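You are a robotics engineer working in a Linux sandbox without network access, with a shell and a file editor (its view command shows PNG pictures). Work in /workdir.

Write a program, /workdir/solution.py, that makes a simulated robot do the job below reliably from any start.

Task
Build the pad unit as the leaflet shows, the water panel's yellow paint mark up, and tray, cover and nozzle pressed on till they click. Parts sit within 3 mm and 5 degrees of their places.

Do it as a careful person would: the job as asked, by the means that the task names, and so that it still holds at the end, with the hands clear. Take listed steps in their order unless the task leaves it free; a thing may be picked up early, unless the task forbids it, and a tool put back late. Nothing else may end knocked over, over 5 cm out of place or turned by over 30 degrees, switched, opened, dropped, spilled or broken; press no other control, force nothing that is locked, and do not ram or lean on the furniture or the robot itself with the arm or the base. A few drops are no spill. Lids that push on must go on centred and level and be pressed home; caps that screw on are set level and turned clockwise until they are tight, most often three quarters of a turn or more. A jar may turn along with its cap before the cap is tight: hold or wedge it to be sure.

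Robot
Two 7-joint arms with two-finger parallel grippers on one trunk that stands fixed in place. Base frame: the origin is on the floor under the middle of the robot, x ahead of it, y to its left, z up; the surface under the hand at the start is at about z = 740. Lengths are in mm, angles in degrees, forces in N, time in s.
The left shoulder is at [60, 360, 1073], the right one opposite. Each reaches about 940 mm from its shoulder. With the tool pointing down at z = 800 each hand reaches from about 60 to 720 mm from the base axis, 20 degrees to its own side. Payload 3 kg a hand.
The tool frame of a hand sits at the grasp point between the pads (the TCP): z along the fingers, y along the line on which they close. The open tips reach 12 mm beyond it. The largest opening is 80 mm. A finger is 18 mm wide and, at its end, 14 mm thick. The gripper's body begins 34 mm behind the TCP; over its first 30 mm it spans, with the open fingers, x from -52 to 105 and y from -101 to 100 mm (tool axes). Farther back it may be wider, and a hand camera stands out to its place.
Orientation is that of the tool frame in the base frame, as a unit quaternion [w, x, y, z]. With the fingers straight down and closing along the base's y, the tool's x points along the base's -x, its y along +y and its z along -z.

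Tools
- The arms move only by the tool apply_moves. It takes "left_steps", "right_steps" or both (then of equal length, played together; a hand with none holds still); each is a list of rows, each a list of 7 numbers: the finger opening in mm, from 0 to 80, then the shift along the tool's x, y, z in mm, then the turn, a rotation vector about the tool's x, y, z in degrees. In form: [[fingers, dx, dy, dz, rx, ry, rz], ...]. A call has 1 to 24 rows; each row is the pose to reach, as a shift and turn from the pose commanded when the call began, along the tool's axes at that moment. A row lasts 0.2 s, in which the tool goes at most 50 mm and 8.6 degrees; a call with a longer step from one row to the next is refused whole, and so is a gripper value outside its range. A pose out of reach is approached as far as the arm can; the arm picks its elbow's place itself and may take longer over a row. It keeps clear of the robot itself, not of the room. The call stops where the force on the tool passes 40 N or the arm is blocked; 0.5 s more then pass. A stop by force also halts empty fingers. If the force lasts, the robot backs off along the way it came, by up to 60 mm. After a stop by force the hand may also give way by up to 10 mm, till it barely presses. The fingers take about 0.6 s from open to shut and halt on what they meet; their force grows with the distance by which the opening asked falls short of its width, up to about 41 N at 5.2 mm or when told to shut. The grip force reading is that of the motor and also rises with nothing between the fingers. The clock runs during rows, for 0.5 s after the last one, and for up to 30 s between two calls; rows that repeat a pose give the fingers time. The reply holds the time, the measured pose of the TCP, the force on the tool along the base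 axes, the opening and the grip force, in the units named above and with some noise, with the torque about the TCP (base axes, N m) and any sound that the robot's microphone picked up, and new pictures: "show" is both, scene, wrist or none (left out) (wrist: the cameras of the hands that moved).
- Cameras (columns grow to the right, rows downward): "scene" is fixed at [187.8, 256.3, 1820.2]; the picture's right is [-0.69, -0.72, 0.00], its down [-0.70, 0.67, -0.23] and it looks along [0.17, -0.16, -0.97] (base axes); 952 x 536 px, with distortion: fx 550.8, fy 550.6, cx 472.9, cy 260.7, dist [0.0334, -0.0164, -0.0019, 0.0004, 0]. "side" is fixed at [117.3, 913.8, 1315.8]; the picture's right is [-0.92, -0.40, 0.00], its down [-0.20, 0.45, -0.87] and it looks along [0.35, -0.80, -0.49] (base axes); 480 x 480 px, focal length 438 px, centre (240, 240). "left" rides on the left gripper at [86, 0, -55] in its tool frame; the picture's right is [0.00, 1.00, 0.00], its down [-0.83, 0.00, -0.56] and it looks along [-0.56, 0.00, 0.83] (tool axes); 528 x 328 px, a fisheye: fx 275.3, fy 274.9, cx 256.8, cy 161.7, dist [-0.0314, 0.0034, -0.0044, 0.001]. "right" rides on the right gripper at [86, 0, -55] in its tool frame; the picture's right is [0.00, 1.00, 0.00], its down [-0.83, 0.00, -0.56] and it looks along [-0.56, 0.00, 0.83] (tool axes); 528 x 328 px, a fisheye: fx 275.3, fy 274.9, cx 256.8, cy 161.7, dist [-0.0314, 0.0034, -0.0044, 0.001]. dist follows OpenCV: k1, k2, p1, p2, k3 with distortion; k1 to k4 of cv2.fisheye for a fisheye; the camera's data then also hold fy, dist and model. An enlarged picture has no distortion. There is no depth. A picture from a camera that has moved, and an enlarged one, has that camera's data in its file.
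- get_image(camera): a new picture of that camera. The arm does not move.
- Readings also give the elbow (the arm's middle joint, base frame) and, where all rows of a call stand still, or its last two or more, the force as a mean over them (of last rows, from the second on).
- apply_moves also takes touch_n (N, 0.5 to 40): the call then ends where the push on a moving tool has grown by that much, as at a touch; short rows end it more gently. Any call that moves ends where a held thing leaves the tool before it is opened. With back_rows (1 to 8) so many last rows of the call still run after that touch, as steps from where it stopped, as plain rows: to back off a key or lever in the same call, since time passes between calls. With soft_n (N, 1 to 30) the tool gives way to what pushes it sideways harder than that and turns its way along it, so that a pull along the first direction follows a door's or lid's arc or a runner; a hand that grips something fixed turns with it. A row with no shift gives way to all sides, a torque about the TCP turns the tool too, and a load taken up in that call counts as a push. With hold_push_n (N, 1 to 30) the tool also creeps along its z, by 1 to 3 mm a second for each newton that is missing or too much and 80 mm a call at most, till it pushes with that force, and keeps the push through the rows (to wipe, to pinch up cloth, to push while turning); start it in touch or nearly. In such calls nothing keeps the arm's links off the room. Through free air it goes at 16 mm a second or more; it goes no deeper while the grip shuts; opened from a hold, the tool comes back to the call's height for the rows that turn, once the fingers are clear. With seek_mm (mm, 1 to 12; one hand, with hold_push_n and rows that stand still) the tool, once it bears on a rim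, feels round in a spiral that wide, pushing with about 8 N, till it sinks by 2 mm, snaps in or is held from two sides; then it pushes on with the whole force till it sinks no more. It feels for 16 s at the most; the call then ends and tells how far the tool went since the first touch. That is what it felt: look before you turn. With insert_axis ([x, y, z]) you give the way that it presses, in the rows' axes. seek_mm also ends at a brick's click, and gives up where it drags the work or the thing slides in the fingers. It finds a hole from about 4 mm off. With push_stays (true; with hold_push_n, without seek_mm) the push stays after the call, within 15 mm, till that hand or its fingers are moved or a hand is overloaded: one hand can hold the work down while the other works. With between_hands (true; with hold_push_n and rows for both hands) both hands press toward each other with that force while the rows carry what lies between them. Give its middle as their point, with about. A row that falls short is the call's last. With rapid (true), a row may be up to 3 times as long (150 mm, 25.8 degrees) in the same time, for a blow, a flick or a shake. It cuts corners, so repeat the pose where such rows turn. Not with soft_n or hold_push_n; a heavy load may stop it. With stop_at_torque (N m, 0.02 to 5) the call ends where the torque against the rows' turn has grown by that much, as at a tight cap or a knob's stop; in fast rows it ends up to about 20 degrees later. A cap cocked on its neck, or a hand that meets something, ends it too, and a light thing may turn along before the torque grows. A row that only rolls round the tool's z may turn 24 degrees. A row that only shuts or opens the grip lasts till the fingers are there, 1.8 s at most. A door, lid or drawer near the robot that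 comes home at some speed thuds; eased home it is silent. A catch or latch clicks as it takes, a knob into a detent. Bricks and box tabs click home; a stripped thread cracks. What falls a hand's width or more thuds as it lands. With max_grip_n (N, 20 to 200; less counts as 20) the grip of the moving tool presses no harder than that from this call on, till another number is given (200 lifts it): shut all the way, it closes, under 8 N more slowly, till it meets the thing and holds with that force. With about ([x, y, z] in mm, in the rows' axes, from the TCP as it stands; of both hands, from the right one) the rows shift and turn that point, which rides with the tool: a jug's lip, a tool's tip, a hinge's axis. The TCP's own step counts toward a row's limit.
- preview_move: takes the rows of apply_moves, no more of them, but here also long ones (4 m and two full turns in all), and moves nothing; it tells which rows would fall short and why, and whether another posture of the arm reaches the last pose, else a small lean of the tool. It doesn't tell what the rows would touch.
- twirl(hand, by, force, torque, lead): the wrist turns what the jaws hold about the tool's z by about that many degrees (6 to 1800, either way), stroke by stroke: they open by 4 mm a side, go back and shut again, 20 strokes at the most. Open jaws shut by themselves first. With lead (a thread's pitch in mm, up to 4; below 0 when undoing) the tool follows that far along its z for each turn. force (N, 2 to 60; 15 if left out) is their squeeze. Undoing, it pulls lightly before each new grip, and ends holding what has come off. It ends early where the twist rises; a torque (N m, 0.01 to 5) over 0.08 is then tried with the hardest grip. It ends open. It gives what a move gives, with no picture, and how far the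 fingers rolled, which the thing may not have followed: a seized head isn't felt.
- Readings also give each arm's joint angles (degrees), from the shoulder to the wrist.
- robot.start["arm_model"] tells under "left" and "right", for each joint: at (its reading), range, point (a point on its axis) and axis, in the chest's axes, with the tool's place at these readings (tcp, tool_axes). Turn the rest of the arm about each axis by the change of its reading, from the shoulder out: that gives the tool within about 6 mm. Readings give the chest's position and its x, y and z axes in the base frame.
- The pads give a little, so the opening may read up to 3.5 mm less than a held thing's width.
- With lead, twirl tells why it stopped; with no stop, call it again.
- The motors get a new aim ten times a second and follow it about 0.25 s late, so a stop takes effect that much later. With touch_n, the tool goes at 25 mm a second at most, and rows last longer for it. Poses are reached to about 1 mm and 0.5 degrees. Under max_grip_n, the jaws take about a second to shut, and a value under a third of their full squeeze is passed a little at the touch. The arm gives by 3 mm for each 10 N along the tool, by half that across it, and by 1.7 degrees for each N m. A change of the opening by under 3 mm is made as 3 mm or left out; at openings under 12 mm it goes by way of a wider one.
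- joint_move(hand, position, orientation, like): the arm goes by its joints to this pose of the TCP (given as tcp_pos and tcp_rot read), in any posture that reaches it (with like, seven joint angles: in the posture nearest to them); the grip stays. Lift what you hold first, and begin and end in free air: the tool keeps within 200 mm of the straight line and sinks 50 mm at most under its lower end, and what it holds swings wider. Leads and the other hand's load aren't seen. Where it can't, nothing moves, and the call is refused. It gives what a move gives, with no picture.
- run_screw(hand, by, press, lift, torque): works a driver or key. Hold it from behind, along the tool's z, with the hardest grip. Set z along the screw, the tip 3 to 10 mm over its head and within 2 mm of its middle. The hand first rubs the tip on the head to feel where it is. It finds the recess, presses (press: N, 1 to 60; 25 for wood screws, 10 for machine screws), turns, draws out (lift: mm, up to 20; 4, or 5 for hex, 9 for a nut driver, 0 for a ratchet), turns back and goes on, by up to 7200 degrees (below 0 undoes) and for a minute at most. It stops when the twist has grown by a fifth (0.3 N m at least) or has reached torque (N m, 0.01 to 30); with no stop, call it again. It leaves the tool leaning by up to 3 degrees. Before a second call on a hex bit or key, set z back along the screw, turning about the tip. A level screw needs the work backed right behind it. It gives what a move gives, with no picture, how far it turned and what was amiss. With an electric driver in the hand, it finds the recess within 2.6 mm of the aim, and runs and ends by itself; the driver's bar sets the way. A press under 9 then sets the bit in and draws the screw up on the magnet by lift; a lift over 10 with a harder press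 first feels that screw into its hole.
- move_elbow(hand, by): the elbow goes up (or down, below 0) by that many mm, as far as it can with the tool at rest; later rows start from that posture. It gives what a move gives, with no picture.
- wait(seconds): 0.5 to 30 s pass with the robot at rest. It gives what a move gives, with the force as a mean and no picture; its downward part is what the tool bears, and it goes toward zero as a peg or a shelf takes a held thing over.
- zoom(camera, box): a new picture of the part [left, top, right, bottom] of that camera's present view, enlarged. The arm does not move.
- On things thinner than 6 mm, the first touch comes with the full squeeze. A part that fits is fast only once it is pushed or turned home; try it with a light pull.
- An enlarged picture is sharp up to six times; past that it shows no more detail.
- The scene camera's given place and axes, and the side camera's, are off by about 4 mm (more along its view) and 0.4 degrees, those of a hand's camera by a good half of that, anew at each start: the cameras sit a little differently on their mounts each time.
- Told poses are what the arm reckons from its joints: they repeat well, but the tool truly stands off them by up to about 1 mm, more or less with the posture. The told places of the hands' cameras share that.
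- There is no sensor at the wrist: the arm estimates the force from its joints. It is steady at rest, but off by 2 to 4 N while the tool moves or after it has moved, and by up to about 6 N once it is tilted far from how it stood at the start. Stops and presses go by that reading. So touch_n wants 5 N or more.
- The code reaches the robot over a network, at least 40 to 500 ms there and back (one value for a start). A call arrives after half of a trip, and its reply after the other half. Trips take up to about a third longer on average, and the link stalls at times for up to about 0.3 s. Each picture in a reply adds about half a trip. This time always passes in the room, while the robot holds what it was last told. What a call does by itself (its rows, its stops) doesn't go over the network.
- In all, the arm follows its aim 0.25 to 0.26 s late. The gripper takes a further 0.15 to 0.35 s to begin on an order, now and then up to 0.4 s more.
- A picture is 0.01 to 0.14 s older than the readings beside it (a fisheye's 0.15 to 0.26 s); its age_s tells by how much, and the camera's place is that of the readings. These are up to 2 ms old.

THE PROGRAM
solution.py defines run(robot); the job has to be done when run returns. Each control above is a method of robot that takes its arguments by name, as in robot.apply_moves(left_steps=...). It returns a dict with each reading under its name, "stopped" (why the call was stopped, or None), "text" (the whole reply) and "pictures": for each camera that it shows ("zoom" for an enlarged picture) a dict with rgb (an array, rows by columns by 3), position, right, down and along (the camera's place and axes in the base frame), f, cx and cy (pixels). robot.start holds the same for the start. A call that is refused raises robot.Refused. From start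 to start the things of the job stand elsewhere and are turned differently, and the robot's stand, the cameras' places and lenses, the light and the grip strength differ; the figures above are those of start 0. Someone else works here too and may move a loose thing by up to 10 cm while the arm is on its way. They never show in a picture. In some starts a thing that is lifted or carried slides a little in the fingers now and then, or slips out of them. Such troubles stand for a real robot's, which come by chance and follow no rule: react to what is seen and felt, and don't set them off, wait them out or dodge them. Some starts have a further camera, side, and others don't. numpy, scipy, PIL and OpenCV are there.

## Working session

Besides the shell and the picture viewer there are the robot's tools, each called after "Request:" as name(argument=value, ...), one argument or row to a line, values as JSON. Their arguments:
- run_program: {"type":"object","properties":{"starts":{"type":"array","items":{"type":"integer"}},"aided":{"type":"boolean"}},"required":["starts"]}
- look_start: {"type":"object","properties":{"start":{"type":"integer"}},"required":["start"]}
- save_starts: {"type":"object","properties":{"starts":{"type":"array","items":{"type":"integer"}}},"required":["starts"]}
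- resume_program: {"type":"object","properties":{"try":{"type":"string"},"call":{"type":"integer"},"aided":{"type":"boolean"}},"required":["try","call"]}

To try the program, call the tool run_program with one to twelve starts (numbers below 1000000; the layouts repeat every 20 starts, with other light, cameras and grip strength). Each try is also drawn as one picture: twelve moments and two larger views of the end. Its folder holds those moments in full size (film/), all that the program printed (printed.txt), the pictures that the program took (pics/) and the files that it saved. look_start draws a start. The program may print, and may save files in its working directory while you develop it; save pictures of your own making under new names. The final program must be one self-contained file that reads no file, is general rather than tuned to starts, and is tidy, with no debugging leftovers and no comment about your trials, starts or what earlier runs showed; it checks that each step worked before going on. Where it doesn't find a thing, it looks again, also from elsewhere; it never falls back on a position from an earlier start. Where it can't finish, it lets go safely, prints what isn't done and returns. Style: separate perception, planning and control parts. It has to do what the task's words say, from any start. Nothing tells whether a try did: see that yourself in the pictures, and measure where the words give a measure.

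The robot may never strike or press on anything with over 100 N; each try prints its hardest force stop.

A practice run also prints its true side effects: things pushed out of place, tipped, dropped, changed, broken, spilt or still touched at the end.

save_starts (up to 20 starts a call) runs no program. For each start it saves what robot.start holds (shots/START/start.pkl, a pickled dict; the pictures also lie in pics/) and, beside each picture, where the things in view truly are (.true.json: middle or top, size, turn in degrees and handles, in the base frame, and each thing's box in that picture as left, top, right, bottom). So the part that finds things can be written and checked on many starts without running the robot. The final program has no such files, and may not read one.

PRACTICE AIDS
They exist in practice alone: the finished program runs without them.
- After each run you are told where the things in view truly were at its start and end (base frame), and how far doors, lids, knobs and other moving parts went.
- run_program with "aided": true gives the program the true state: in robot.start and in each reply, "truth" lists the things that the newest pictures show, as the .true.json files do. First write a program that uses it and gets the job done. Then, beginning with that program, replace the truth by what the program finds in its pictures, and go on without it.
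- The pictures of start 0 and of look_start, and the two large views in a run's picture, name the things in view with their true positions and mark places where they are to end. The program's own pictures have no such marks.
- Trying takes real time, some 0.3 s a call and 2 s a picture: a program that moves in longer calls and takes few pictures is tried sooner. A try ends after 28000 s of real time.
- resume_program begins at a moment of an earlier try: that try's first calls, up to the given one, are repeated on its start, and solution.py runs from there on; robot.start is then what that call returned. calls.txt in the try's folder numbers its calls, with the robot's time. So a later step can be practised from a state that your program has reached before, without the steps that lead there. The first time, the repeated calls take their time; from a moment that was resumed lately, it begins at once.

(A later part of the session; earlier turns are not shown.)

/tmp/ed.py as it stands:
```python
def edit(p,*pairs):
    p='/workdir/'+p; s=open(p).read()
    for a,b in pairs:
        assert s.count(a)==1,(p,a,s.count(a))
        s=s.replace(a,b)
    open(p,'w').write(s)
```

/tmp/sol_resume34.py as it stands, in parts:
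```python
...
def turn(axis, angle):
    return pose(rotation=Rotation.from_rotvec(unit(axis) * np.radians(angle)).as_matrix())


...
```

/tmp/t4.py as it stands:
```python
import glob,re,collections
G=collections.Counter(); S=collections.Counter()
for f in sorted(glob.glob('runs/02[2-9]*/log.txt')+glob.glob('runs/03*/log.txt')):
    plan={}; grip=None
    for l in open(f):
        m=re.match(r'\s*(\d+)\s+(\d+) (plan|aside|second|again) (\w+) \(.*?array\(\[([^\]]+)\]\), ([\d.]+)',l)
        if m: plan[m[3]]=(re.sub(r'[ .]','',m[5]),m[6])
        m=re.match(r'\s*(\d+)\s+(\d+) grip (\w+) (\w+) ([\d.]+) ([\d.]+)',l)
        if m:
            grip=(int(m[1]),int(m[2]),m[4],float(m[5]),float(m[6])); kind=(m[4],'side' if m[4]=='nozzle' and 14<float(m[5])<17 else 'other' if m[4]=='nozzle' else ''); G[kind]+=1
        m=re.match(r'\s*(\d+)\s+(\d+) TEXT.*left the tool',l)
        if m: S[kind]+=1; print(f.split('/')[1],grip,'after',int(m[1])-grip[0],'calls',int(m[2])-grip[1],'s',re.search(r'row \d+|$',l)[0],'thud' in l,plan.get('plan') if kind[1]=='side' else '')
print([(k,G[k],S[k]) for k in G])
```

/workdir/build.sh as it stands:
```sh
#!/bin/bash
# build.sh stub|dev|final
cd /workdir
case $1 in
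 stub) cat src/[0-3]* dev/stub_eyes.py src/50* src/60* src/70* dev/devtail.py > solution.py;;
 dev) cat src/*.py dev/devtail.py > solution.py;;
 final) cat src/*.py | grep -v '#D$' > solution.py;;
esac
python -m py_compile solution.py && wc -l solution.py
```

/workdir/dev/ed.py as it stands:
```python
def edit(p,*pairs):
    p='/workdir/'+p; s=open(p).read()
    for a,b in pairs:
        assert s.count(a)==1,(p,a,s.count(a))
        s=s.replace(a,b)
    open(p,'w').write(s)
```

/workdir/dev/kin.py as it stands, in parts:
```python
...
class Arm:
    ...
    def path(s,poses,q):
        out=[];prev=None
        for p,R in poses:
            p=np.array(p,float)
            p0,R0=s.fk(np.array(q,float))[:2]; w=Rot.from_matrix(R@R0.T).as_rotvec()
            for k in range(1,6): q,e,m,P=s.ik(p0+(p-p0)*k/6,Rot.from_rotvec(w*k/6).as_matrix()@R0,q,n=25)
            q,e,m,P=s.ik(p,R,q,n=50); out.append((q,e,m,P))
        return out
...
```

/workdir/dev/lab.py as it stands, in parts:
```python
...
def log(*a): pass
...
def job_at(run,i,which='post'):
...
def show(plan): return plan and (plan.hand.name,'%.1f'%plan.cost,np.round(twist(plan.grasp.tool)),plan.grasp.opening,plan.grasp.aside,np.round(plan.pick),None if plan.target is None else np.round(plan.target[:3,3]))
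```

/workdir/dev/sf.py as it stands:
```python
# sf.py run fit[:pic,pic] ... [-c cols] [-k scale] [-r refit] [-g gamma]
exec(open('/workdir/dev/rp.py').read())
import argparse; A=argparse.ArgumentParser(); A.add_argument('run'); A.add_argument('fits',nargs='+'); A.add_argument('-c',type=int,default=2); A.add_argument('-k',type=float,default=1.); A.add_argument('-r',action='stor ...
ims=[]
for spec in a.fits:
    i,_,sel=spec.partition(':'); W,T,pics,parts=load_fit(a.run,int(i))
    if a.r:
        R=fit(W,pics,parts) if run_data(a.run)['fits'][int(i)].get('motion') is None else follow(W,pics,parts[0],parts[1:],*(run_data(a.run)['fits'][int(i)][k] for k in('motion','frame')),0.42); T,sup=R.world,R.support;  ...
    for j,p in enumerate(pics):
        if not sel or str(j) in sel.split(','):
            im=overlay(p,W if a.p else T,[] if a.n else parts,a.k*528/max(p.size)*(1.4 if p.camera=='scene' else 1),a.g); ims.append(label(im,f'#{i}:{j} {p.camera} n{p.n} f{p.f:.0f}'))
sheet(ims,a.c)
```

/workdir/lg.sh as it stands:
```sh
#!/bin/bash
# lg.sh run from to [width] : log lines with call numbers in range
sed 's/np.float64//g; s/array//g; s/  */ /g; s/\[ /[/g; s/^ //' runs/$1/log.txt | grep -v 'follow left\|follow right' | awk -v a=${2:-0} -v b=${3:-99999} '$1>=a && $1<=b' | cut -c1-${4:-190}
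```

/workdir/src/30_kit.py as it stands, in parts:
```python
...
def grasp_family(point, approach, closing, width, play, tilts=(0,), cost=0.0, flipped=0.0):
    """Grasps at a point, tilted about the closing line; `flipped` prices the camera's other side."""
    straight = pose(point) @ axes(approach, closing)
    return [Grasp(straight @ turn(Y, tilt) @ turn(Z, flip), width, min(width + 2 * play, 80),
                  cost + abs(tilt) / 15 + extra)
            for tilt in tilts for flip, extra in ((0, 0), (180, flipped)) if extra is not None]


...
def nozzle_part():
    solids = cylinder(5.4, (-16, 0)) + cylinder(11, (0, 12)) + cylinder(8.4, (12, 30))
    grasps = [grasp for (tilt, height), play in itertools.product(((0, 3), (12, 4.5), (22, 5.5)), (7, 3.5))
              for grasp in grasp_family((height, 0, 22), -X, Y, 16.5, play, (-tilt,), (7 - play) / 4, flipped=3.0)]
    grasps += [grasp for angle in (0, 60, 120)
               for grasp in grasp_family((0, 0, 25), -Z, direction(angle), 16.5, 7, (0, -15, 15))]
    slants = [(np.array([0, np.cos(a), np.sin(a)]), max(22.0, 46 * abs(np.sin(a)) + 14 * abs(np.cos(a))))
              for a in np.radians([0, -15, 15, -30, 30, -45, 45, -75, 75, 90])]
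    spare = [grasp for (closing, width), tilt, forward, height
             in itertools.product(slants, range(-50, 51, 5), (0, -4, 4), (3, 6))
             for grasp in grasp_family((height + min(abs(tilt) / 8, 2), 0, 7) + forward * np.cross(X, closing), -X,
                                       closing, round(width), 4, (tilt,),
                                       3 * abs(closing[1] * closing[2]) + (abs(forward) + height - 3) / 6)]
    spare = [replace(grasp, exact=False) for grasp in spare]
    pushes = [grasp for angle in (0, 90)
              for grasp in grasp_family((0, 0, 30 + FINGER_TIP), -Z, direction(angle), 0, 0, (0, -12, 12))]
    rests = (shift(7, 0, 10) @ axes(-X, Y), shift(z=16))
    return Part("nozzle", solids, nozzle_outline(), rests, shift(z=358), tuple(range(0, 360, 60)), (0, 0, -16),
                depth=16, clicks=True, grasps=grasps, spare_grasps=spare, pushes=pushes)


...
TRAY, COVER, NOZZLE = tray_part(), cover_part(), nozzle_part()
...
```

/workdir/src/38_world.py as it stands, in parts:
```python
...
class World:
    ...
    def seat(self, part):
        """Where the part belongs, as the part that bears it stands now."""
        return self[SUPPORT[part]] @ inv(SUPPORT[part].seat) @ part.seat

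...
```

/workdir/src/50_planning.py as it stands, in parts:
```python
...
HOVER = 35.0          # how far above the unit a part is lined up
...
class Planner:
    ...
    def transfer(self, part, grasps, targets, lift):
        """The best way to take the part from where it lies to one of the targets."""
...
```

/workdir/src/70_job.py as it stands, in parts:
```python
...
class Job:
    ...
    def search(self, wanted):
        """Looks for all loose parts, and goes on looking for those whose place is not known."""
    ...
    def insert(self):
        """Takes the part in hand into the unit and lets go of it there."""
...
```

```bash
cd /workdir && export OMP_NUM_THREADS=1 && python - <<'E'
import sys; sys.path.insert(0,'dev')
from ed import edit
edit('src/30_kit.py',('''              for grasp in grasp_family((height, 0, 22), -X, Y, 16.5, play, (-tilt,), (7 - play) / 4, flipped=3.0)]''',
'''              for grasp in grasp_family((height, 0, 12.5), -X, Y, 23, play, (-tilt,), (7 - play) / 4, flipped=3.0)]'''))
E
./build.sh dev; cat dev/lab.py; grep -n "plan nozzle\|nozzle" runs/032_start85/log.txt | head -30 | cut -c1-220
```

```text
2462 solution.py
# lab: a Job in the state of a logged fit, for trying the planner offline
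import sys,glob,pickle,os,time
os.chdir('/workdir'); DEV={'t':0}
def log(*a): pass
def dev_call(*a): pass
for f in sorted(glob.glob('src/*.py')): exec(compile(open(f).read(),f,'exec'))
np.set_printoptions(suppress=True,precision=1,linewidth=200)
PARTS={p.name:p for p in (BASE,*ORDER)}
class Stub:
    class Refused(Exception): pass
def job_at(run,i,which='post'):
    D=pickle.load(open(f'runs/{run}/dev.pkl','rb')); F=D['fits'][i]; n=max(p[0] for p in F['pics'])
    r=Stub(); r.start=dict(D['start'],pictures=pickle.load(open('shots/0/start.pkl','rb'))['pictures'])
    job=Job(r); W=job.world; d=F[which]; K=lambda k:PARTS.get(k,k)
    for c in D['calls']:
        if c[0]<=n: job.link.readings.update(c[3])
    W.local={K(k):v for k,v in d['local'].items()}; W.carrier={K(k):K(v) for k,v in d['carrier'].items()}; W.slot={K(k):v for k,v in d['slot'].items()}
    W.covariance=d['covariance'].astype(float); W.mounted=[K(k) for k in d['mounted']]
    for h in job.hands:
        h.command=h.told
        for p in ORDER:
            if W.carrier.get(p)==h.tool: h.load=p
    job.D=D
    return job
def show(plan): return plan and (plan.hand.name,'%.1f'%plan.cost,np.round(twist(plan.grasp.tool)),plan.grasp.opening,plan.grasp.aside,np.round(plan.pick),None if plan.target is None else np.round(plan.target[:3,3]))
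28: 17    10 #10 identify s nozzle 0.85 d1.6/1.3 T-B[-2.5  0.6  0. ] y-73.0 t90
31: 17    10 #11 identify s nozzle 0.61 d4.1/12.4 T-B[-5.   0.6  0. ] y-73.0 t90
34: 19    10 #12 track lr base 0.64 d1.5/0.4; strainer 0.67 d3.1/0.5 T-B[ 0.7 -0.8  0.3] y7.0 t0; frame 0.78 d2.7/0.4 T-B[-0.9  0.5 -0.9] y-90.0 t90; panel 0.65 d3.9/0.6 T-B[ 0.2 -1.2 -0. ] y-64.0 t90; tray 0.76 d2.7/0.3
42: 25    10 #18 follow 0.84:7*,0.85:-0,0.85:-6 s nozzle 0.84 d0.1/0.0 T-B[ 0.6 -1.7  0.4] y-73.0 t90
71: 73    80 #31 follow 0.83:5*,0.84:0,0.84:-6 s nozzle 0.83 d0.3/0.0 T-B[-2.1 -1.7  0.5] y-73.0 t90
103:161   186 #44 follow 0.84:4*,0.85:0,0.85:-6 s nozzle 0.84 d0.5/0.0 T-B[-1.8 -0.8  0.1] y-73.0 t90
179:358   426 #67 follow 0.84:6*,0.85:0,0.85:-6 s nozzle 0.84 d0.1/0.0 T-B[-1.9 -0.9  0. ] y-73.0 t90
208:427   508 #77 follow 0.85:6*,0.85:0,0.85:-6 s nozzle 0.85 d0.2/0.0 T-B[-0.6 -0.4  0.3] y-73.0 t90
232:483   580 #85 follow 0.84:5*,0.84:-0,0.84:-6 s nozzle 0.84 d0.3/0.0 T-B[-1.  -0.6  0.3] y-73.0 t90
233:483   580 plan nozzle ('left', '7.1', array([  3.,   0.,  22.,  -0., -90.,  -0.]), 30.5, array([65., 41.,  0., 92., -0., 47., 82.]), array([ 540.,  -15., 1110.]))
235:489   589 #86 follow 0.83:0*,0.83:-5,0.83:-10 l nozzle 0.83 d0.2/0.0 T-B[-1.2 -0.6  0.2] y-73.0 t90
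237:494   598 #87 follow 0.78:-1*,0.78:-7,0.79:-12 l nozzle 0.78 d0.1/0.0 T-B[-1.3 -0.6  0.2] y-73.0 t90
239:496   602 grip left nozzle 15.6 32.6 [1.  1.  3.7]
241:499   608 TROUBLE the nozzle slipped out of the fingers
243:508   620 #88 identify s nozzle 0.86 d3.3/3.4 T-B[-1.1 -0.8  0. ] y-64.0 t90
246:508   620 #89 identify s nozzle 0.45 d6.0/6.0 T-B[-3.6 -1.7  0. ] y-64.0 t90
249:508   620 plan nozzle ('left', '8.0', array([  3.,   0.,  22.,  -0., -90.,  -0.]), 23.5, array([ 61.,  43.,   0.,  89.,  -0.,  48., -92.]), array([ 540.,  -15., 1110.]))
251:514   630 #90 follow 0.84:1*,0.83:-4,0.84:-10 l nozzle 0.84 d0.2/0.0 T-B[-0.9 -0.7  0. ] y-64.0 t90
253:519   639 #91 follow 0.77:-1*,0.78:-7,0.78:-12 l nozzle 0.77 d0.1/0.0 T-B[-0.9 -0.7  0.1] y-64.0 t90
255:521   643 grip left nozzle 15.6 31.8 [0.9 1.  2. ]
256:523   647 #92 follow 0.00:0,0.00:-3,0.00:-6 NONE  nozzle 0.00 d0.0/0.0 T-B[ -0.5  -0.9 -79.5] y-64.0 t90
258:529   654 #93 follow 0.60:-1*,0.61:-5,0.77:-13 l nozzle 0.60 d0.1/0.0 T-B[-0.7 -0.5 -0.2] y-90.0 t0; cover 0.00 d0.0/0.0 T-B[0.3 0.6 0.2] y-90.0 t0; tray 0.00 d0.0/0.0 T-B[0.2 0.6 0.2] y-90.0 t0
261:534   660 #94 follow 0.83:5*,0.64:-3,0.78:-12 lr nozzle 0.83 d1.6/0.1 T-B[-0.5  0.7  0.3] y-90.0 t0; cover 0.66 d0.2/0.1 T-B[0.2 0.6 0.1] y-90.0 t0; tray 0.83 d0.3/0.1 T-B[0.  0.6 0.1] y-90.0 t0
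262:534   660   > nozzle off [ 0.2  1.1 50.4 -0.1 -0.1  0.2] doubt [0.31 0.33 0.27] ('slid', array([-0.2,  0.1,  0.1, -0. ,  0. ,  0.1]))
263:538   664 #95 follow 0.85:17*,0.86:10,0.72:-3 lr nozzle 0.85 d0.2/0.2 T-B[0.3 0.7 0.2] y-90.0 t0; cover 0.67 d0.2/0.0 T-B[0.3 0.8 0.2] y-90.0 t0; tray 0.81 d0.1/0.0 T-B[0.1 0.7 0.1] y-90.0 t0
264:538   664   > nozzle off [-0.  -0.1 21.5 -0.4 -0.2  0.3] doubt [0.31 0.28 0.3 ] ('slid', array([-0.2,  0.1, -0.1,  0. , -0.1,  0.2]))
268:546   678 #96 follow 0.73:8*,0.76:7,0.77:1 lrs nozzle 0.73 d0.8/0.4 T-B[-0.4  1.4  1. ] y-91.0 t0; cover 0.73 d0.3/0.1 T-B[-0.   1.7  0. ] y-90.0 t0; tray 0.84 d0.2/0.1 T-B[-0.1  1.6  0.1] y-90.0 t0
269:546   678   > FINAL True nozzle off [-0.6 -0.2 -1.5  0.5  1.   0.2] doubt [0.29 0.26 0.19]
273:552   692 END base [540. -15. 804.] strainer [  0.   1. -34.] frame [  0.   2. 129.] panel [  0.   2. 134.] tray [  0.   2. 261.] cover [  0.   2. 292.] nozzle [  0.   2. 313.]
```

```bash
cd /workdir && export OMP_NUM_THREADS=1 && cat > /tmp/t6.py <<'E'
exec(open('dev/lab.py').read())
import re
for run in sorted(glob.glob('runs/032_*')):
    L=open(run+'/log.txt').read().splitlines()
    last=None
    for l in L:
        m=re.search(r' #(\d+) ',l)
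        if m: last=int(m[1])
        if ' plan nozzle' in l and 'None' not in l.split('plan nozzle')[1][:6]:
            job=job_at(run[5:],last); part=NOZZLE
            seats=[job.world.seat(part)@turn(Z,a) for a in part.turns]
            p=job.planner.transfer(part,part.grasps,seats,part.depth+HOVER)
            print(run[5:],l.split('plan nozzle')[1][:70],'=>',p and show(p)[:4])
E
python /tmp/t6.py
```

```text
032_start74  ('right', '6.9', array([  3.,   0.,  22.,  -0., -90.,  -0.]), 30.5, a => ('right', '10.7', array([  3.,   0.,  12.,  -0., -90.,  -0.]), 37)
032_start79  ('left', '6.7', array([  3.,   0.,  22.,  -0., -90.,  -0.]), 30.5, ar => ('left', '10.5', array([  3.,   0.,  12.,  -0., -90.,  -0.]), 37)
032_start80  ('left', '8.0', array([  3.,   0.,  22.,  -0., -90.,  -0.]), 30.5, ar => ('right', '11.8', array([  3.,   0.,  12.,  -0., -90.,  -0.]), 37)
032_start81  ('left', '7.1', array([  3.,   0.,  22.,  -0., -90.,  -0.]), 30.5, ar => ('left', '10.9', array([  3.,   0.,  12.,  -0., -90.,  -0.]), 37)
032_start82  ('left', '6.7', array([  3.,   0.,  22.,  -0., -90.,  -0.]), 30.5, ar => ('left', '10.5', array([  3.,   0.,  12.,  -0., -90.,  -0.]), 37)
032_start83  ('right', '8.6', array([   4.,    0.,   22.,   -0., -102.,   -0.]), 3 => None
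032_start84  ('left', '6.8', array([  3.,   0.,  22.,  -0., -90.,  -0.]), 30.5, ar => ('left', '10.6', array([  3.,   0.,  12.,  -0., -90.,  -0.]), 37)
032_start85  ('left', '7.1', array([  3.,   0.,  22.,  -0., -90.,  -0.]), 30.5, ar => ('left', '10.9', array([  3.,   0.,  12.,  -0., -90.,  -0.]), 37)
032_start85  ('left', '8.0', array([  3.,   0.,  22.,  -0., -90.,  -0.]), 23.5, ar => ('left', '10.8', array([  3.,   0.,  12.,  -0., -90.,  -0.]), 37)
032_start86  ('left', '7.1', array([  3.,   0.,  22.,  -0., -90.,  -0.]), 30.5, ar => ('left', '10.9', array([  3.,   0.,  12.,  -0., -90.,  -0.]), 37)
032_start87  ('right', '15.1', array([  3.,   0.,  22.,  -0., -90.,  -0.]), 30.5,  => ('right', '12.1', array([  3.,   0.,  12.,  -0., -90.,  -0.]), 30.0)
032_start87  ('right', '6.9', array([  3.,   0.,  22.,  -0., -90.,  -0.]), 30.5, a => ('right', '10.8', array([  3.,   0.,  12.,  -0., -90.,  -0.]), 37)
032_start87  ('right', '6.9', array([  3.,   0.,  22.,  -0., -90.,  -0.]), 30.5, a => ('left', '10.8', array([  3.,   0.,  12.,  -0., -90.,  -0.]), 37)
032_start87  ('right', '7.0', array([  3.,   0.,  22.,  -0., -90.,  -0.]), 30.5, a => ('left', '10.8', array([  3.,   0.,  12.,  -0., -90.,  -0.]), 37)
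032_start88  ('left', '7.0', array([  3.,   0.,  22.,  -0., -90.,  -0.]), 30.5, ar => ('left', '10.8', array([  3.,   0.,  12.,  -0., -90.,  -0.]), 37)
032_start89  ('left', '7.1', array([  3.,   0.,  22.,  -0., -90.,  -0.]), 30.5, ar => ('left', '10.9', array([  3.,   0.,  12.,  -0., -90.,  -0.]), 37)
032_start89  ('left', '6.9', array([  3.,   0.,  22.,  -0., -90.,  -0.]), 30.5, ar => ('left', '10.7', array([  3.,   0.,  12.,  -0., -90.,  -0.]), 37)
```

```bash
cd /workdir && export OMP_NUM_THREADS=1 && python - <<'E'
import sys; sys.path.insert(0,'dev')
from ed import edit
edit('src/30_kit.py',('''    grasps = [grasp for (tilt, height), play in itertools.product(((0, 3), (12, 4.5), (22, 5.5)), (7, 3.5))
              for grasp in grasp_family((height, 0, 12.5), -X, Y, 23, play, (-tilt,), (7 - play) / 4, flipped=3.0)]''',
'''    nut, neck = (12.5, 23, -4.0), (22, 16.5, 2.0)      # where along it, how wide, and at what cost
    grasps = [grasp for (along, width, cost), (tilt, height), play
              in itertools.product((nut, neck), ((0, 3), (12, 4.5), (22, 5.5)), (7, 3.5))
              for grasp in grasp_family((height, 0, along), -X, Y, width, play, (-tilt,), cost + (7 - play) / 4, flipped=3.0)]'''))
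E
./build.sh dev
```

```text
2464 solution.py
```

Request:
run_program(
  starts=[56,57,58,62,76,77,81,85,87,30,44,39],
  aided=true,
)

```text
start 56: the program ran to its end; ended at 879 s after 573 calls; force stops 0; side effects: none; picture: runs/033_start56/film.png
truly, at the start (base frame, mm): drain strainer middle [364.0, -120.0, 764.0], turned 161.0 degrees; short pad frame middle [429.0, 407.0, 780.0], turned -90.0 degrees; small water panel middle [430.0, -230.0, 878.0], turned -32.0 degrees; black water tray middle [330.0, 85.0, 777.0], turned -90.0 degrees; splash cover middle [455.0, 407.0, 765.0], turned 0.0 degrees; feed nozzle middle [457.0, -180.0, 762.0], turned 69.0 degrees; pad leaflet middle [766.0, 297.0, 873.0], turned -99.0 degrees; blue work t-shirt middle [658.0, -408.0, 788.0], its own corners (two of the hem, then the upper outer ends) [[649.0, -315.0, 749.0], [677.0, -418.0, 746.0], [528.0, -327.0, 756.0], [717.0, -339.0, 745.0]], the middle of its top edge [626.0, -517.0, 749.0], 12% lying open; white laundry tote middle [635.0, -416.0, 777.0], turned -180.0 degrees; drain base middle [490.0, 85.0, 804.0], turned -90.0 degrees; pad kit board middle [430.0, 130.0, 761.0], turned -90.0 degrees; red plug middle [524.0, 588.0, 747.0], turned -90.0 degrees
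truly, at the end (base frame, mm): drain strainer middle [489.0, 86.0, 770.0], turned -157.0 degrees; short pad frame middle [490.0, 84.0, 933.0], turned -90.0 degrees; small water panel middle [490.0, 84.0, 938.0], turned -90.0 degrees; black water tray middle [490.0, 84.0, 1065.0], turned -90.0 degrees; splash cover middle [490.0, 84.0, 1096.0], turned -90.0 degrees; feed nozzle middle [490.0, 84.0, 1117.0], turned 90.0 degrees
Trouble: the fingers met something on the way to a part.
Trouble: the nozzle slipped out of the fingers.
Trouble: the nozzle slipped out of the fingers.
The pad unit is built.

start 57: the program ran to its end; ended at 661 s after 480 calls; force stops 0; side effects: none; picture: runs/033_start57/film.png
truly, at the start (base frame, mm): drain strainer middle [496.0, -321.0, 764.0], turned -108.0 degrees; short pad frame middle [579.0, 207.0, 780.0], turned -90.0 degrees; small water panel middle [580.0, -430.0, 878.0], turned -32.0 degrees; black water tray middle [475.0, -92.0, 777.0], turned -122.0 degrees; splash cover middle [605.0, 207.0, 765.0], turned 0.0 degrees; feed nozzle middle [617.0, -379.0, 762.0], turned -120.0 degrees; pad kit board middle [580.0, -70.0, 761.0], turned -90.0 degrees; drain base middle [640.0, -115.0, 804.0], turned -90.0 degrees
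truly, at the end (base frame, mm): drain strainer middle [640.0, -115.0, 770.0], turned -53.0 degrees; short pad frame middle [640.0, -116.0, 933.0], turned -90.0 degrees; small water panel middle [639.0, -116.0, 938.0], turned -90.0 degrees; black water tray middle [640.0, -116.0, 1065.0], turned -90.0 degrees; splash cover middle [640.0, -116.0, 1096.0], turned -90.0 degrees; feed nozzle middle [640.0, -116.0, 1117.0], turned 29.0 degrees
Trouble: the nozzle slipped out of the fingers.
Trouble: the nozzle slipped out of the fingers.
The pad unit is built.

start 58: the program ran to its end; ended at 609 s after 498 calls; force stops 0; side effects: none; picture: runs/033_start58/film.png
truly, at the start (base frame, mm): drain strainer middle [484.0, -157.0, 764.0], turned -58.0 degrees; short pad frame middle [529.0, 357.0, 780.0], turned -90.0 degrees; small water panel middle [530.0, -280.0, 878.0], turned -31.0 degrees; black water tray middle [430.0, 35.0, 777.0], turned -90.0 degrees; splash cover middle [555.0, 357.0, 765.0], turned 0.0 degrees; feed nozzle middle [494.0, 8.0, 762.0], turned -71.0 degrees; drain base middle [590.0, 35.0, 804.0], turned -90.0 degrees; pad kit board middle [530.0, 80.0, 761.0], turned -90.0 degrees
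truly, at the end (base frame, mm): drain strainer middle [590.0, 36.0, 770.0], turned 10.0 degrees; short pad frame middle [590.0, 35.0, 933.0], turned -90.0 degrees; small water panel middle [589.0, 35.0, 938.0], turned -90.0 degrees; black water tray middle [590.0, 35.0, 1065.0], turned -90.0 degrees; splash cover middle [590.0, 35.0, 1096.0], turned -90.0 degrees; feed nozzle middle [590.0, 35.0, 1117.0], turned 89.0 degrees
Trouble: the cover slipped out of the fingers.
Trouble: the cover slipped out of the fingers.
The pad unit is built.

start 62: the program ran to its end; ended at 652 s after 503 calls; force stops 0; side effects: none; picture: runs/033_start62/film.png
truly, at the start (base frame, mm): drain strainer middle [486.0, -315.0, 764.0], turned 78.0 degrees; short pad frame middle [579.0, 207.0, 780.0], turned -90.0 degrees; small water panel middle [580.0, -430.0, 878.0], turned -37.0 degrees; black water tray middle [448.0, -145.0, 777.0], turned -85.0 degrees; splash cover middle [605.0, 207.0, 765.0], turned 0.0 degrees; feed nozzle middle [565.0, -12.0, 762.0], turned 179.0 degrees; drain base middle [640.0, -115.0, 804.0], turned -90.0 degrees; pad kit board middle [580.0, -70.0, 761.0], turned -90.0 degrees; pad leaflet middle [916.0, 32.0, 873.0], turned -81.0 degrees
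truly, at the end (base frame, mm): drain strainer middle [639.0, -115.0, 770.0], turned 140.0 degrees; short pad frame middle [640.0, -116.0, 933.0], turned -90.0 degrees; small water panel middle [640.0, -116.0, 938.0], turned -90.0 degrees; black water tray middle [640.0, -116.0, 1065.0], turned -90.0 degrees; splash cover middle [640.0, -116.0, 1096.0], turned -90.0 degrees; feed nozzle middle [641.0, -116.0, 1117.0], turned 77.0 degrees
Trouble: the panel did not sit well.
The pad unit is built.

start 76: the program ran to its end; ended at 669 s after 513 calls; force stops 0; side effects: none; picture: runs/033_start76/film.png
truly, at the start (base frame, mm): drain strainer middle [364.0, -120.0, 764.0], turned 161.0 degrees; short pad frame middle [429.0, 407.0, 780.0], turned -90.0 degrees; small water panel middle [430.0, -230.0, 878.0], turned -32.0 degrees; black water tray middle [330.0, 85.0, 777.0], turned -90.0 degrees; splash cover middle [455.0, 407.0, 765.0], turned 0.0 degrees; feed nozzle middle [457.0, -180.0, 762.0], turned 69.0 degrees; blue work t-shirt middle [658.0, -408.0, 788.0], its own corners (two of the hem, then the upper outer ends) [[649.0, -315.0, 749.0], [677.0, -418.0, 746.0], [528.0, -327.0, 756.0], [717.0, -339.0, 745.0]], the middle of its top edge [626.0, -517.0, 749.0], 12% lying open; drain base middle [490.0, 85.0, 804.0], turned -90.0 degrees; pad kit board middle [430.0, 130.0, 761.0], turned -90.0 degrees; white laundry tote middle [635.0, -416.0, 777.0], turned -180.0 degrees; pad leaflet middle [766.0, 297.0, 873.0], turned -99.0 degrees; red plug middle [524.0, 588.0, 747.0], turned -90.0 degrees
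truly, at the end (base frame, mm): drain strainer middle [490.0, 86.0, 770.0], turned -169.0 degrees; short pad frame middle [490.0, 84.0, 933.0], turned -90.0 degrees; small water panel middle [490.0, 85.0, 938.0], turned -90.0 degrees; black water tray middle [490.0, 84.0, 1065.0], turned -90.0 degrees; splash cover middle [490.0, 84.0, 1096.0], turned -90.0 degrees; feed nozzle middle [490.0, 84.0, 1117.0], turned 105.0 degrees
Trouble: the panel met something as it went in.
Trouble: the cover slipped out of the fingers.
The pad unit is built.

start 77: the program ran to its end; ended at 802 s after 508 calls; force stops 0; side effects: none; picture: runs/033_start77/film.png
truly, at the start (base frame, mm): drain strainer middle [496.0, -321.0, 764.0], turned -108.0 degrees; short pad frame middle [579.0, 207.0, 780.0], turned -90.0 degrees; small water panel middle [580.0, -430.0, 878.0], turned -32.0 degrees; black water tray middle [475.0, -92.0, 777.0], turned -122.0 degrees; splash cover middle [605.0, 207.0, 765.0], turned 0.0 degrees; feed nozzle middle [617.0, -379.0, 762.0], turned -120.0 degrees; drain base middle [640.0, -115.0, 804.0], turned -90.0 degrees; pad kit board middle [580.0, -70.0, 761.0], turned -90.0 degrees; pad leaflet middle [901.0, 147.0, 873.0], turned -89.0 degrees; blue work t-shirt middle [808.0, -608.0, 788.0], its own corners (two of the hem, then the upper outer ends) [[799.0, -515.0, 749.0], [827.0, -619.0, 746.0], [678.0, -528.0, 756.0], [867.0, -539.0, 745.0]], the middle of its top edge [775.0, -717.0, 749.0], 12% lying open
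truly, at the end (base frame, mm): drain strainer middle [641.0, -115.0, 770.0], turned -49.0 degrees; short pad frame middle [641.0, -116.0, 933.0], turned -90.0 degrees; small water panel middle [640.0, -115.0, 938.0], turned -90.0 degrees; black water tray middle [641.0, -116.0, 1065.0], turned -90.0 degrees; splash cover middle [641.0, -116.0, 1096.0], turned -90.0 degrees; feed nozzle middle [641.0, -116.0, 1117.0], turned 48.0 degrees
Trouble: the nozzle slipped out of the fingers.
The pad unit is built.

start 81: the program ran to its end; ended at 736 s after 472 calls; force stops 0; side effects: none; picture: runs/033_start81/film.png
truly, at the start (base frame, mm): drain strainer middle [398.0, -201.0, 764.0], turned -165.0 degrees; short pad frame middle [529.0, 357.0, 780.0], turned -90.0 degrees; small water panel middle [530.0, -280.0, 878.0], turned -35.0 degrees; black water tray middle [474.0, -12.0, 777.0], turned -97.0 degrees; splash cover middle [555.0, 357.0, 765.0], turned 0.0 degrees; feed nozzle middle [471.0, -180.0, 762.0], turned -66.0 degrees; pad kit board middle [530.0, 80.0, 761.0], turned -90.0 degrees; drain base middle [590.0, 35.0, 804.0], turned -90.0 degrees; pad leaflet middle [868.0, 298.0, 873.0], turned -85.0 degrees; red plug middle [624.0, 538.0, 747.0], turned -90.0 degrees
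truly, at the end (base frame, mm): drain strainer middle [590.0, 36.0, 770.0], turned -162.0 degrees; short pad frame middle [591.0, 35.0, 933.0], turned -90.0 degrees; small water panel middle [590.0, 35.0, 938.0], turned -90.0 degrees; black water tray middle [591.0, 35.0, 1065.0], turned -90.0 degrees; splash cover middle [591.0, 35.0, 1096.0], turned -90.0 degrees; feed nozzle middle [591.0, 35.0, 1117.0], turned 90.0 degrees
Trouble: the cover slipped out of the fingers.
The pad unit is built.

start 85: the program ran to its end; ended at 584 s after 467 calls; force stops 0; side effects: none; picture: runs/033_start85/film.png
truly, at the start (base frame, mm): drain strainer middle [414.0, -208.0, 764.0], turned 7.0 degrees; short pad frame middle [479.0, 307.0, 780.0], turned -90.0 degrees; small water panel middle [480.0, -330.0, 878.0], turned -64.0 degrees; black water tray middle [349.0, -38.0, 777.0], turned 102.0 degrees; splash cover middle [505.0, 307.0, 765.0], turned 0.0 degrees; feed nozzle middle [368.0, -265.0, 762.0], turned -73.0 degrees; drain base middle [540.0, -15.0, 804.0], turned -90.0 degrees; pad kit board middle [480.0, 30.0, 761.0], turned -90.0 degrees; blue work t-shirt middle [708.0, -508.0, 788.0], its own corners (two of the hem, then the upper outer ends) [[699.0, -415.0, 749.0], [727.0, -519.0, 746.0], [578.0, -428.0, 756.0], [767.0, -439.0, 745.0]], the middle of its top edge [675.0, -617.0, 749.0], 12% lying open; pad leaflet middle [832.0, 147.0, 873.0], turned -99.0 degrees; white laundry tote middle [685.0, -516.0, 777.0], turned -180.0 degrees
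truly, at the end (base frame, mm): drain strainer middle [540.0, -15.0, 770.0], turned 66.0 degrees; short pad frame middle [540.0, -15.0, 933.0], turned -90.0 degrees; small water panel middle [540.0, -15.0, 938.0], turned -90.0 degrees; black water tray middle [540.0, -15.0, 1065.0], turned -90.0 degrees; splash cover middle [540.0, -15.0, 1096.0], turned -90.0 degrees; feed nozzle middle [540.0, -15.0, 1117.0], turned 91.0 degrees
The pad unit is built.

start 87: the program ran to its end; ended at 621 s after 442 calls; force stops 0; side effects: none; picture: runs/033_start87/film.png
truly, at the start (base frame, mm): drain strainer middle [464.0, -275.0, 764.0], turned -105.0 degrees; short pad frame middle [529.0, 257.0, 780.0], turned -90.0 degrees; small water panel middle [530.0, -380.0, 878.0], turned -31.0 degrees; black water tray middle [430.0, -65.0, 777.0], turned -90.0 degrees; splash cover middle [555.0, 257.0, 765.0], turned 0.0 degrees; feed nozzle middle [560.0, -312.0, 762.0], turned -16.0 degrees; blue work t-shirt middle [758.0, -558.0, 788.0], its own corners (two of the hem, then the upper outer ends) [[749.0, -464.0, 749.0], [777.0, -568.0, 746.0], [628.0, -477.0, 756.0], [817.0, -489.0, 745.0]], the middle of its top edge [726.0, -667.0, 749.0], 12% lying open; white laundry tote middle [735.0, -566.0, 777.0], turned -180.0 degrees; drain base middle [590.0, -65.0, 804.0], turned -90.0 degrees; pad kit board middle [530.0, -20.0, 761.0], turned -90.0 degrees
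truly, at the end (base frame, mm): drain strainer middle [590.0, -64.0, 770.0], turned -80.0 degrees; short pad frame middle [590.0, -65.0, 933.0], turned -90.0 degrees; small water panel middle [590.0, -64.0, 938.0], turned -90.0 degrees; black water tray middle [590.0, -65.0, 1065.0], turned -90.0 degrees; splash cover middle [590.0, -65.0, 1096.0], turned -90.0 degrees; feed nozzle middle [591.0, -65.0, 1117.0], turned 150.0 degrees
Trouble: the nozzle slipped out of the fingers.
The pad unit is built.

start 30: the program ran to its end; ended at 675 s after 539 calls; force stops 0; side effects: none; picture: runs/033_start30/film.png
truly, at the start (base frame, mm): drain strainer middle [514.0, -214.0, 764.0], turned 37.0 degrees; short pad frame middle [579.0, 307.0, 780.0], turned -90.0 degrees; small water panel middle [580.0, -330.0, 878.0], turned -32.0 degrees; black water tray middle [480.0, -15.0, 777.0], turned -90.0 degrees; splash cover middle [605.0, 307.0, 765.0], turned 0.0 degrees; feed nozzle middle [600.0, -259.0, 762.0], turned -70.0 degrees; drain base middle [640.0, -15.0, 804.0], turned -90.0 degrees; pad kit board middle [580.0, 30.0, 761.0], turned -90.0 degrees
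truly, at the end (base frame, mm): drain strainer middle [640.0, -14.0, 770.0], turned 89.0 degrees; short pad frame middle [641.0, -14.0, 933.0], turned -90.0 degrees; small water panel middle [640.0, -15.0, 938.0], turned -90.0 degrees; black water tray middle [641.0, -14.0, 1065.0], turned -90.0 degrees; splash cover middle [641.0, -14.0, 1096.0], turned -90.0 degrees; feed nozzle middle [641.0, -14.0, 1117.0], turned 63.0 degrees
Trouble: the cover slipped out of the fingers.
Trouble: the cover is no longer where it was.
Trouble: the nozzle slipped out of the fingers.
The pad unit is built.

start 44: the program ran to its end; ended at 731 s after 598 calls; force stops 0; side effects: none; picture: runs/033_start44/film.png
truly, at the start (base frame, mm): drain strainer middle [528.0, -350.0, 764.0], turned 52.0 degrees; short pad frame middle [479.0, 207.0, 780.0], turned -90.0 degrees; small water panel middle [480.0, -430.0, 878.0], turned -28.0 degrees; black water tray middle [378.0, -150.0, 777.0], turned 97.0 degrees; splash cover middle [505.0, 207.0, 765.0], turned 0.0 degrees; feed nozzle middle [466.0, -132.0, 762.0], turned 87.0 degrees; drain base middle [540.0, -115.0, 804.0], turned -90.0 degrees; pad kit board middle [480.0, -70.0, 761.0], turned -90.0 degrees
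truly, at the end (base frame, mm): drain strainer middle [540.0, -113.0, 770.0], turned 2.0 degrees; short pad frame middle [540.0, -113.0, 933.0], turned -90.0 degrees; small water panel middle [539.0, -113.0, 938.0], turned -90.0 degrees; black water tray middle [540.0, -113.0, 1065.0], turned -90.0 degrees; splash cover middle [540.0, -113.0, 1096.0], turned -90.0 degrees; feed nozzle middle [540.0, -113.0, 1117.0], turned 90.0 degrees
Trouble: there is no room to grasp the strainer.
Trouble: there is no room to grasp the strainer.
Trouble: there is no room to grasp the strainer.
Trouble: there is no room to grasp the strainer.
Trouble: there is no room to grasp the strainer.
Trouble: there is no room to grasp the strainer.
The pad unit is built.

start 39: the program ran to its end; ended at 568 s after 425 calls; force stops 0; side effects: none; picture: runs/033_start39/film.png
truly, at the start (base frame, mm): drain strainer middle [359.0, -186.0, 764.0], turned 89.0 degrees; short pad frame middle [429.0, 307.0, 780.0], turned -90.0 degrees; small water panel middle [430.0, -330.0, 878.0], turned -59.0 degrees; black water tray middle [306.0, 0.0, 777.0], turned -68.0 degrees; splash cover middle [455.0, 307.0, 765.0], turned 0.0 degrees; feed nozzle middle [311.0, -198.0, 762.0], turned 95.0 degrees; blue work t-shirt middle [658.0, -508.0, 788.0], its own corners (two of the hem, then the upper outer ends) [[649.0, -415.0, 749.0], [677.0, -518.0, 746.0], [528.0, -427.0, 756.0], [717.0, -439.0, 745.0]], the middle of its top edge [626.0, -617.0, 749.0], 12% lying open; white laundry tote middle [635.0, -516.0, 777.0], turned -180.0 degrees; pad leaflet middle [808.0, 156.0, 873.0], turned -97.0 degrees; drain base middle [490.0, -15.0, 804.0], turned -90.0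 degrees; pad kit board middle [430.0, 30.0, 761.0], turned -90.0 degrees
truly, at the end (base frame, mm): drain strainer middle [490.0, -15.0, 770.0], turned 77.0 degrees; short pad frame middle [490.0, -15.0, 933.0], turned -90.0 degrees; small water panel middle [490.0, -15.0, 938.0], turned 90.0 degrees; black water tray middle [490.0, -15.0, 1065.0], turned -90.0 degrees; splash cover middle [490.0, -15.0, 1096.0], turned -90.0 degrees; feed nozzle middle [490.0, -15.0, 1117.0], turned 100.0 degrees
The pad unit is built.
```

```bash
cd /workdir && sed -i 's#runs/03\*#runs/033*#; s#glob.glob(.runs/02\[2-9\]\*/log.txt.)+##' /tmp/t4.py && python /tmp/t4.py; grep -h "grip .* nozzle" runs/033*/log.txt; ./lg.sh 033_start44 0 200 230 | grep -v "follow 0\|views\|follow left\|follow right" | head -90
```

```text
033_start30 (351, 408, 'cover', 26.0, 35.8) after 2 calls 3 s row 9 False 
033_start30 (468, 580, 'nozzle', 21.6, 35.6) after 2 calls 2 s row 4 False 
033_start56 (454, 670, 'nozzle', 21.6, 39.8) after 6 calls 9 s  True 
033_start56 (511, 776, 'nozzle', 21.6, 40.2) after 2 calls 4 s row 9 False 
033_start57 (400, 541, 'nozzle', 45.6, 34.5) after 5 calls 8 s  False 
033_start57 (423, 576, 'nozzle', 21.6, 33.9) after 2 calls 3 s row 8 False 
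033_start58 (356, 414, 'cover', 26.1, 34.9) after 5 calls 8 s  True 
033_start58 (380, 449, 'cover', 26.1, 34.7) after 2 calls 4 s row 9 False 
033_start76 (375, 462, 'cover', 26.2, 37.8) after 5 calls 7 s  True 
033_start77 (411, 630, 'nozzle', 45.6, 36.6) after 5 calls 8 s  False 
033_start81 (353, 543, 'cover', 26.4, 33.8) after 2 calls 4 s row 9 False 
033_start87 (386, 530, 'nozzle', 21.5, 38.7) after 2 calls 4 s row 7 False 
[(('strainer', ''), 13, 0), (('frame', ''), 12, 0), (('panel', ''), 25, 0), (('tray', ''), 14, 0), (('cover', ''), 17, 5), (('nozzle', 'other'), 26, 7)]
441   542 grip right nozzle 45.6 35.6 [0.5 0.5 0.2]
468   580 grip right nozzle 21.6 35.6 [ 0.7 -0.6 -0.4]
503   625 grip right nozzle 21.6 35.9 [2.  0.  0.5]
390   515 grip left nozzle 21.4 41.4 [-1.7  0.   1.2]
533   638 grip left nozzle 21.8 27.5 [-0.3 -3.3 -0.2]
561   679 grip left nozzle 21.8 28.1 [ 0.1 -1.9 -0.9]
427   626 grip right nozzle 45.6 39.4 [-0.6 -0.2  0. ]
454   670 grip right nozzle 21.6 39.8 [ 1.2 -0.8 -0.3]
482   730 grip right nozzle 23.3 40.6 [0.6 0.2 0.2]
511   776 grip right nozzle 21.6 40.2 [ 0.8 -1.   0.3]
536   821 grip right nozzle 21.6 39.5 [ 1.4 -0.4  0.8]
400   541 grip right nozzle 45.6 34.5 [ 0.  -1.7  1.6]
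423   576 grip right nozzle 21.6 33.9 [-0.4  0.2  3.1]
444   607 grip right nozzle 21.6 34.3 [1.8 0.3 1.3]
464   558 grip right nozzle 21.4 34.8 [0.3 1.8 3.7]
439   560 grip right nozzle 45.9 44.7 [ 2.1 -2.8  0.7]
467   602 grip left nozzle 21.4 45.0 [-1.4  0.5  0.6]
453   580 grip right nozzle 45.8 37.6 [ 0.8  3.2 -1.8]
480   619 grip right nozzle 21.4 38.5 [ 1.7  0.9 -1.7]
411   630 grip right nozzle 45.6 36.6 [-0.9 -1.  -0.3]
441   684 grip right nozzle 45.6 37.0 [-0.2  0.2  0.1]
472   739 grip left nozzle 21.6 36.8 [ 2.8 -0.1 -0.7]
434   672 grip left nozzle 21.5 33.7 [1.6 0.  0.6]
430   530 grip left nozzle 21.6 31.7 [2.5 1.8 2.4]
386   530 grip right nozzle 21.5 38.7 [-0.8  0.7  0.6]
406   562 grip right nozzle 21.5 38.8 [-0.6  0.5  1.8]
7 10 #0 track l pads 0.73 d0.0/0.0
8 10 #1 track r pads 0.74 d0.0/0.0
10 10 #2 identify s base 0.77 d3.9/0.1
10 10 in view 1.00 support 0.77
12 10 #3 identify s frame 0.75 d2.1/0.1 T-B[-1.8 -1.8 -0.2] y-90.0 t90
12 10 in view 1.00 support 0.75
13 10 #4 identify s panel 0.84 d16.7/0.2 T-B[-1.5 -3.4 -0.5] y-28.0 t90
13 10 in view 0.88 support 0.84
13 10 distinction 0.514
13 10 #5 identify s panel 0.84 d16.7/0.1 T-B[-1.5 -3.4 -0.5] y-28.0 t90
13 10 in view 0.88 support 0.84
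13 10 distinction 0.033
13 10 ends panel 0.480 0.480
14 10 #6 identify s cover 0.86 d3.5/0.1 T-B[-0.5 -1.1 0.4] y0.0 t0
14 10 in view 1.00 support 0.86
15 10 #7 identify s tray 0.86 d4.4/0.8 T-B[-1.2 -1.9 0.3] y97.0 t0
15 10 in view 1.00 support 0.86
15 10 distinction 0.187
15 10 #8 identify s tray 0.77 d4.3/0.8 T-B[-1.3 -1.9 0.3] y97.0 t0
15 10 in view 1.00 support 0.77
15 10 distinction 0.010
15 10 ends tray 0.177 0.177
16 10 #9 identify s strainer 0.81 d3.9/2.8 T-B[-0.9 -3.3 0. ] y52.0 t0
16 10 in view 1.00 support 0.81
17 10 #10 identify s nozzle 0.85 d5.5/1.8 T-B[-1.4 -2.1 -0. ] y87.0 t90
17 10 in view 1.00 support 0.85
17 10 distinction 0.629
17 10 #11 identify s nozzle 0.45 d7.0/3.6 T-B[-2.8 -2. 0. ] y87.0 t90
17 10 in view 1.00 support 0.45
17 10 distinction 0.026
19 10 #12 track lr base 0.62 d3.8/0.1; strainer 0.67 d3.9/0.1 T-B[1.2 -0. -0.1] y52.0 t0; frame 0.73 d3.7/0.1 T-B[0.3 1.1 -0.2] y-90.0 t90; panel 0.65 d4.2/0.3 T-B[0.3 -0.4 -0.7] y-28.0 t90; tray 0.70 d3.8/0.1 T-B[0.9 1.2 -0.2] y9
21 10 ends panel 0.492 0.972
23 10 ends tray 0.179 0.356
25 10 plan strainer ('right', '14.5', ([-1., 4., 24., 97., 139., -10.]), 46, ([51., 12., -44., 148., -9., 20., 81.]), ([539., -116., 758.]))
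25 10 aside strainer ('left', '10.3', ([-16., -3., 23., 105., 125., -19.]), 11, ([53., 55., 7., 73., 0., 33., -18.]), ([359., -351., 753.]))
30 32 moved by 0.5
36 39 #21 identify l strainer 0.64 d8.7/0.8 T-B[-54.9 18.9 12.4] y47.0 t0
36 39 in view 1.00 support 0.57
37 39 #22 identify l strainer 0.81 d20.2/1.2 T-B[0.3 0.2 0.1] y47.0 t0
37 39 in view 1.00 support 0.81
37 39 moved by 87.7
38 43 plan strainer None
38 43 aside strainer None
38 43 TROUBLE there is no room to grasp the strainer
45 53 ends panel 0.485 1.457
47 53 ends tray 0.184 0.540
50 53 #28 identify s strainer 0.82 d2.0/2.0 T-B[1. -0.4 0. ] y47.0 t0
50 53 in view 1.00 support 0.00
51 53 #29 identify s strainer 0.35 d3.6/1.5 T-B[-7.4 -535.8 -0. ] y47.0 t0
51 53 in view 0.89 support 0.35
52 53 #30 identify s strainer 0.00 d0.0/0.0 T-B[257. -417. 0.] y47.0 t0
52 53 in view 0.36 support -0.04
53 53 #31 identify s strainer 0.66 d2.0/2.0 T-B[0.6 -4.5 -7. ] y47.0 t0
53 53 in view 1.00 support 0.66
54 53 #32 identify s strainer 0.60 d3.8/1.2 T-B[5.4 -1.2 -7. ] y47.0 t0
54 53 in view 1.00 support 0.60
55 53 #33 identify s strainer 0.47 d2.4/3.6 T-B[0.7 -1.9 -7. ] y47.0 t0
55 53 in view 1.00 support 0.47
55 53 plan strainer None
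55 53 aside strainer None
55 53 TROUBLE there is no room to grasp the strainer
57 53 ends panel 0.487 1.943
59 53 ends tray 0.183 0.722
62 53 #39 identify s strainer 0.82 d2.1/1.9 T-B[1. -0.4 0. ] y47.0 t0
62 53 in view 1.00 support 0.00
63 53 #40 identify s strainer 0.33 d3.7/0.2 T-B[-7.5 -535.8 -0. ] y47.0 t0
63 53 in view 0.89 support 0.33
64 53 #41 identify s strainer 0.00 d0.0/0.0 T-B[257. -417. 0.] y47.0 t0
64 53 in view 0.39 support -0.01
65 53 #42 identify s strainer 0.66 d3.0/5.0 T-B[-0.2 -4.9 -7. ] y47.0 t0
65 53 in view 1.00 support 0.00
66 53 #43 identify s strainer 0.53 d2.5/1.0 T-B[4.2 -1.9 -7. ] y47.0 t0
66 53 in view 1.00 support 0.00
67 53 #44 identify s strainer 0.68 d1.0/1.4 T-B[2.9 -3. -7. ] y47.0 t0
67 53 in view 1.00 support 0.68
67 53 plan strainer None
67 53 aside strainer None
67 53 TROUBLE there is no room to grasp the strainer
69 53 ends panel 0.479 2.422
71 53 ends tray 0.184 0.907
74 53 #50 identify s strainer 0.82 d2.1/1.8 T-B[1. -0.4 0. ] y47.0 t0
74 53 in view 1.00 support 0.00
75 53 #51 identify s strainer 0.33 d3.7/0.1 T-B[-7.5 -535.8 -0. ] y47.0 t0
75 53 in view 0.89 support 0.33
76 53 #52 identify s strainer 0.00 d0.0/0.0 T-B[257. -417. 0.] y47.0 t0
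76 53 in view 0.36 support -0.04
77 53 #53 identify s strainer 0.62 d2.7/4.9 T-B[0.1 -4.9 -7. ] y47.0 t0
77 53 in view 1.00 support 0.00
78 53 #54 identify s strainer 0.65 d3.8/0.9 T-B[5.4 -1.1 -7. ] y47.0 t0
78 53 in view 1.00 support 0.00
```

```bash
cd /workdir && ./lg.sh 033_start44 78 190 200 | grep -v "follow 0\|views\|follow left\|follow right\|in view\|ends " | head -60; python dev/sf.py 033_start44 22 28 -c 2 -k 1
```

```text
78 53 #54 identify s strainer 0.65 d3.8/0.9 T-B[5.4 -1.1 -7. ] y47.0 t0
79 53 #55 identify s strainer 0.66 d1.0/1.6 T-B[2.9 -3.1 -7. ] y47.0 t0
84 74 #56 identify r strainer 0.83 d8.1/2.3 T-B[0. -1.1 -0.1] y47.0 t0
84 74 plan strainer None
84 74 aside strainer None
84 74 TROUBLE there is no room to grasp the strainer
94 81 #62 identify s strainer 0.82 d2.1/1.8 T-B[1.1 -0.4 0. ] y47.0 t0
95 81 #63 identify s strainer 0.41 d3.3/2.9 T-B[-7.3 -536.2 -0. ] y47.0 t0
96 81 #64 identify s strainer 0.48 d4.4/3.3 T-B[254.4 -420.5 0. ] y47.0 t0
97 81 #65 identify s strainer 0.62 d2.2/8.0 T-B[-0.9 -2. -7. ] y47.0 t0
98 81 #66 identify s strainer 0.58 d4.6/6.7 T-B[5.4 -0.4 -7. ] y47.0 t0
99 81 #67 identify s strainer 0.46 d2.9/1.3 T-B[4.3 -5. -7. ] y47.0 t0
104 90 #68 identify r strainer 0.83 d7.6/2.7 T-B[-0.5 -0.9 -0. ] y47.0 t0
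104 90 plan strainer None
104 90 aside strainer None
104 90 TROUBLE there is no room to grasp the strainer
114 97 #74 identify s strainer 0.83 d2.2/2.5 T-B[1.2 -0.4 0. ] y47.0 t0
115 97 #75 identify s strainer 0.35 d3.3/0.2 T-B[-7.2 -536.1 -0. ] y47.0 t0
116 97 #76 identify s strainer 0.55 d6.7/0.9 T-B[255.4 -423.5 0. ] y47.0 t0
117 97 #77 identify s strainer 0.60 d4.2/5.2 T-B[-1.5 -3.1 -7. ] y47.0 t0
118 97 #78 identify s strainer 0.60 d4.0/1.9 T-B[5.5 -1.1 -7. ] y47.0 t0
119 97 #79 identify s strainer 0.67 d1.0/1.1 T-B[3. -3.1 -7. ] y47.0 t0
124 106 #80 identify r strainer 0.79 d7.5/2.8 T-B[-0.6 -0.8 -0. ] y47.0 t0
124 106 plan strainer None
124 106 aside strainer None
124 106 TROUBLE there is no room to grasp the strainer
134 114 #86 identify s strainer 0.82 d2.3/5.4 T-B[1.2 -0.4 0. ] y47.0 t0
135 114 #87 identify s strainer 0.41 d3.3/3.6 T-B[-7.2 -536.3 -0. ] y47.0 t0
136 114 #88 identify s strainer 0.21 d12.4/0.0 T-B[245.3 -421.1 -0. ] y47.0 t0
137 114 #89 identify s strainer 0.55 d2.7/5.6 T-B[0.2 -4.3 -7. ] y47.0 t0
138 114 #90 identify s strainer 0.56 d4.4/7.8 T-B[3.7 1.7 -7. ] y47.0 t0
139 114 #91 identify s strainer 0.67 d1.1/1.8 T-B[3. -2.9 -7. ] y47.0 t0
144 123 #92 identify r strainer 0.83 d7.9/1.7 T-B[-0.2 -1. -0. ] y47.0 t0
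144 123 plan strainer None
144 123 aside strainer ('right', '20.4', ([-2., 16., 23., 0., 180., 0.]), 11, ([7., 21., -0., 126., 0., 33., 9.]), ([399., -311., 752.]))
147 128 moved by 0.4
151 134 moved by 0.2
153 140 grip right strainer 4.6 28.3 [1.7 -3.6 0.1]
167 159 moved by 1.6
167 159 plan strainer ('left', '6.7', ([0., 0., 24., 16., -179., -0.]), 54, ([63., 51., 0., 73., -0., 56., -19.]), ([539., -116., 758.]))
178 179 moved by 0.5
181 186 out of sight
183 190 grip left strainer 36.8 27.7 [0.2 -0.9 -0.9]
```

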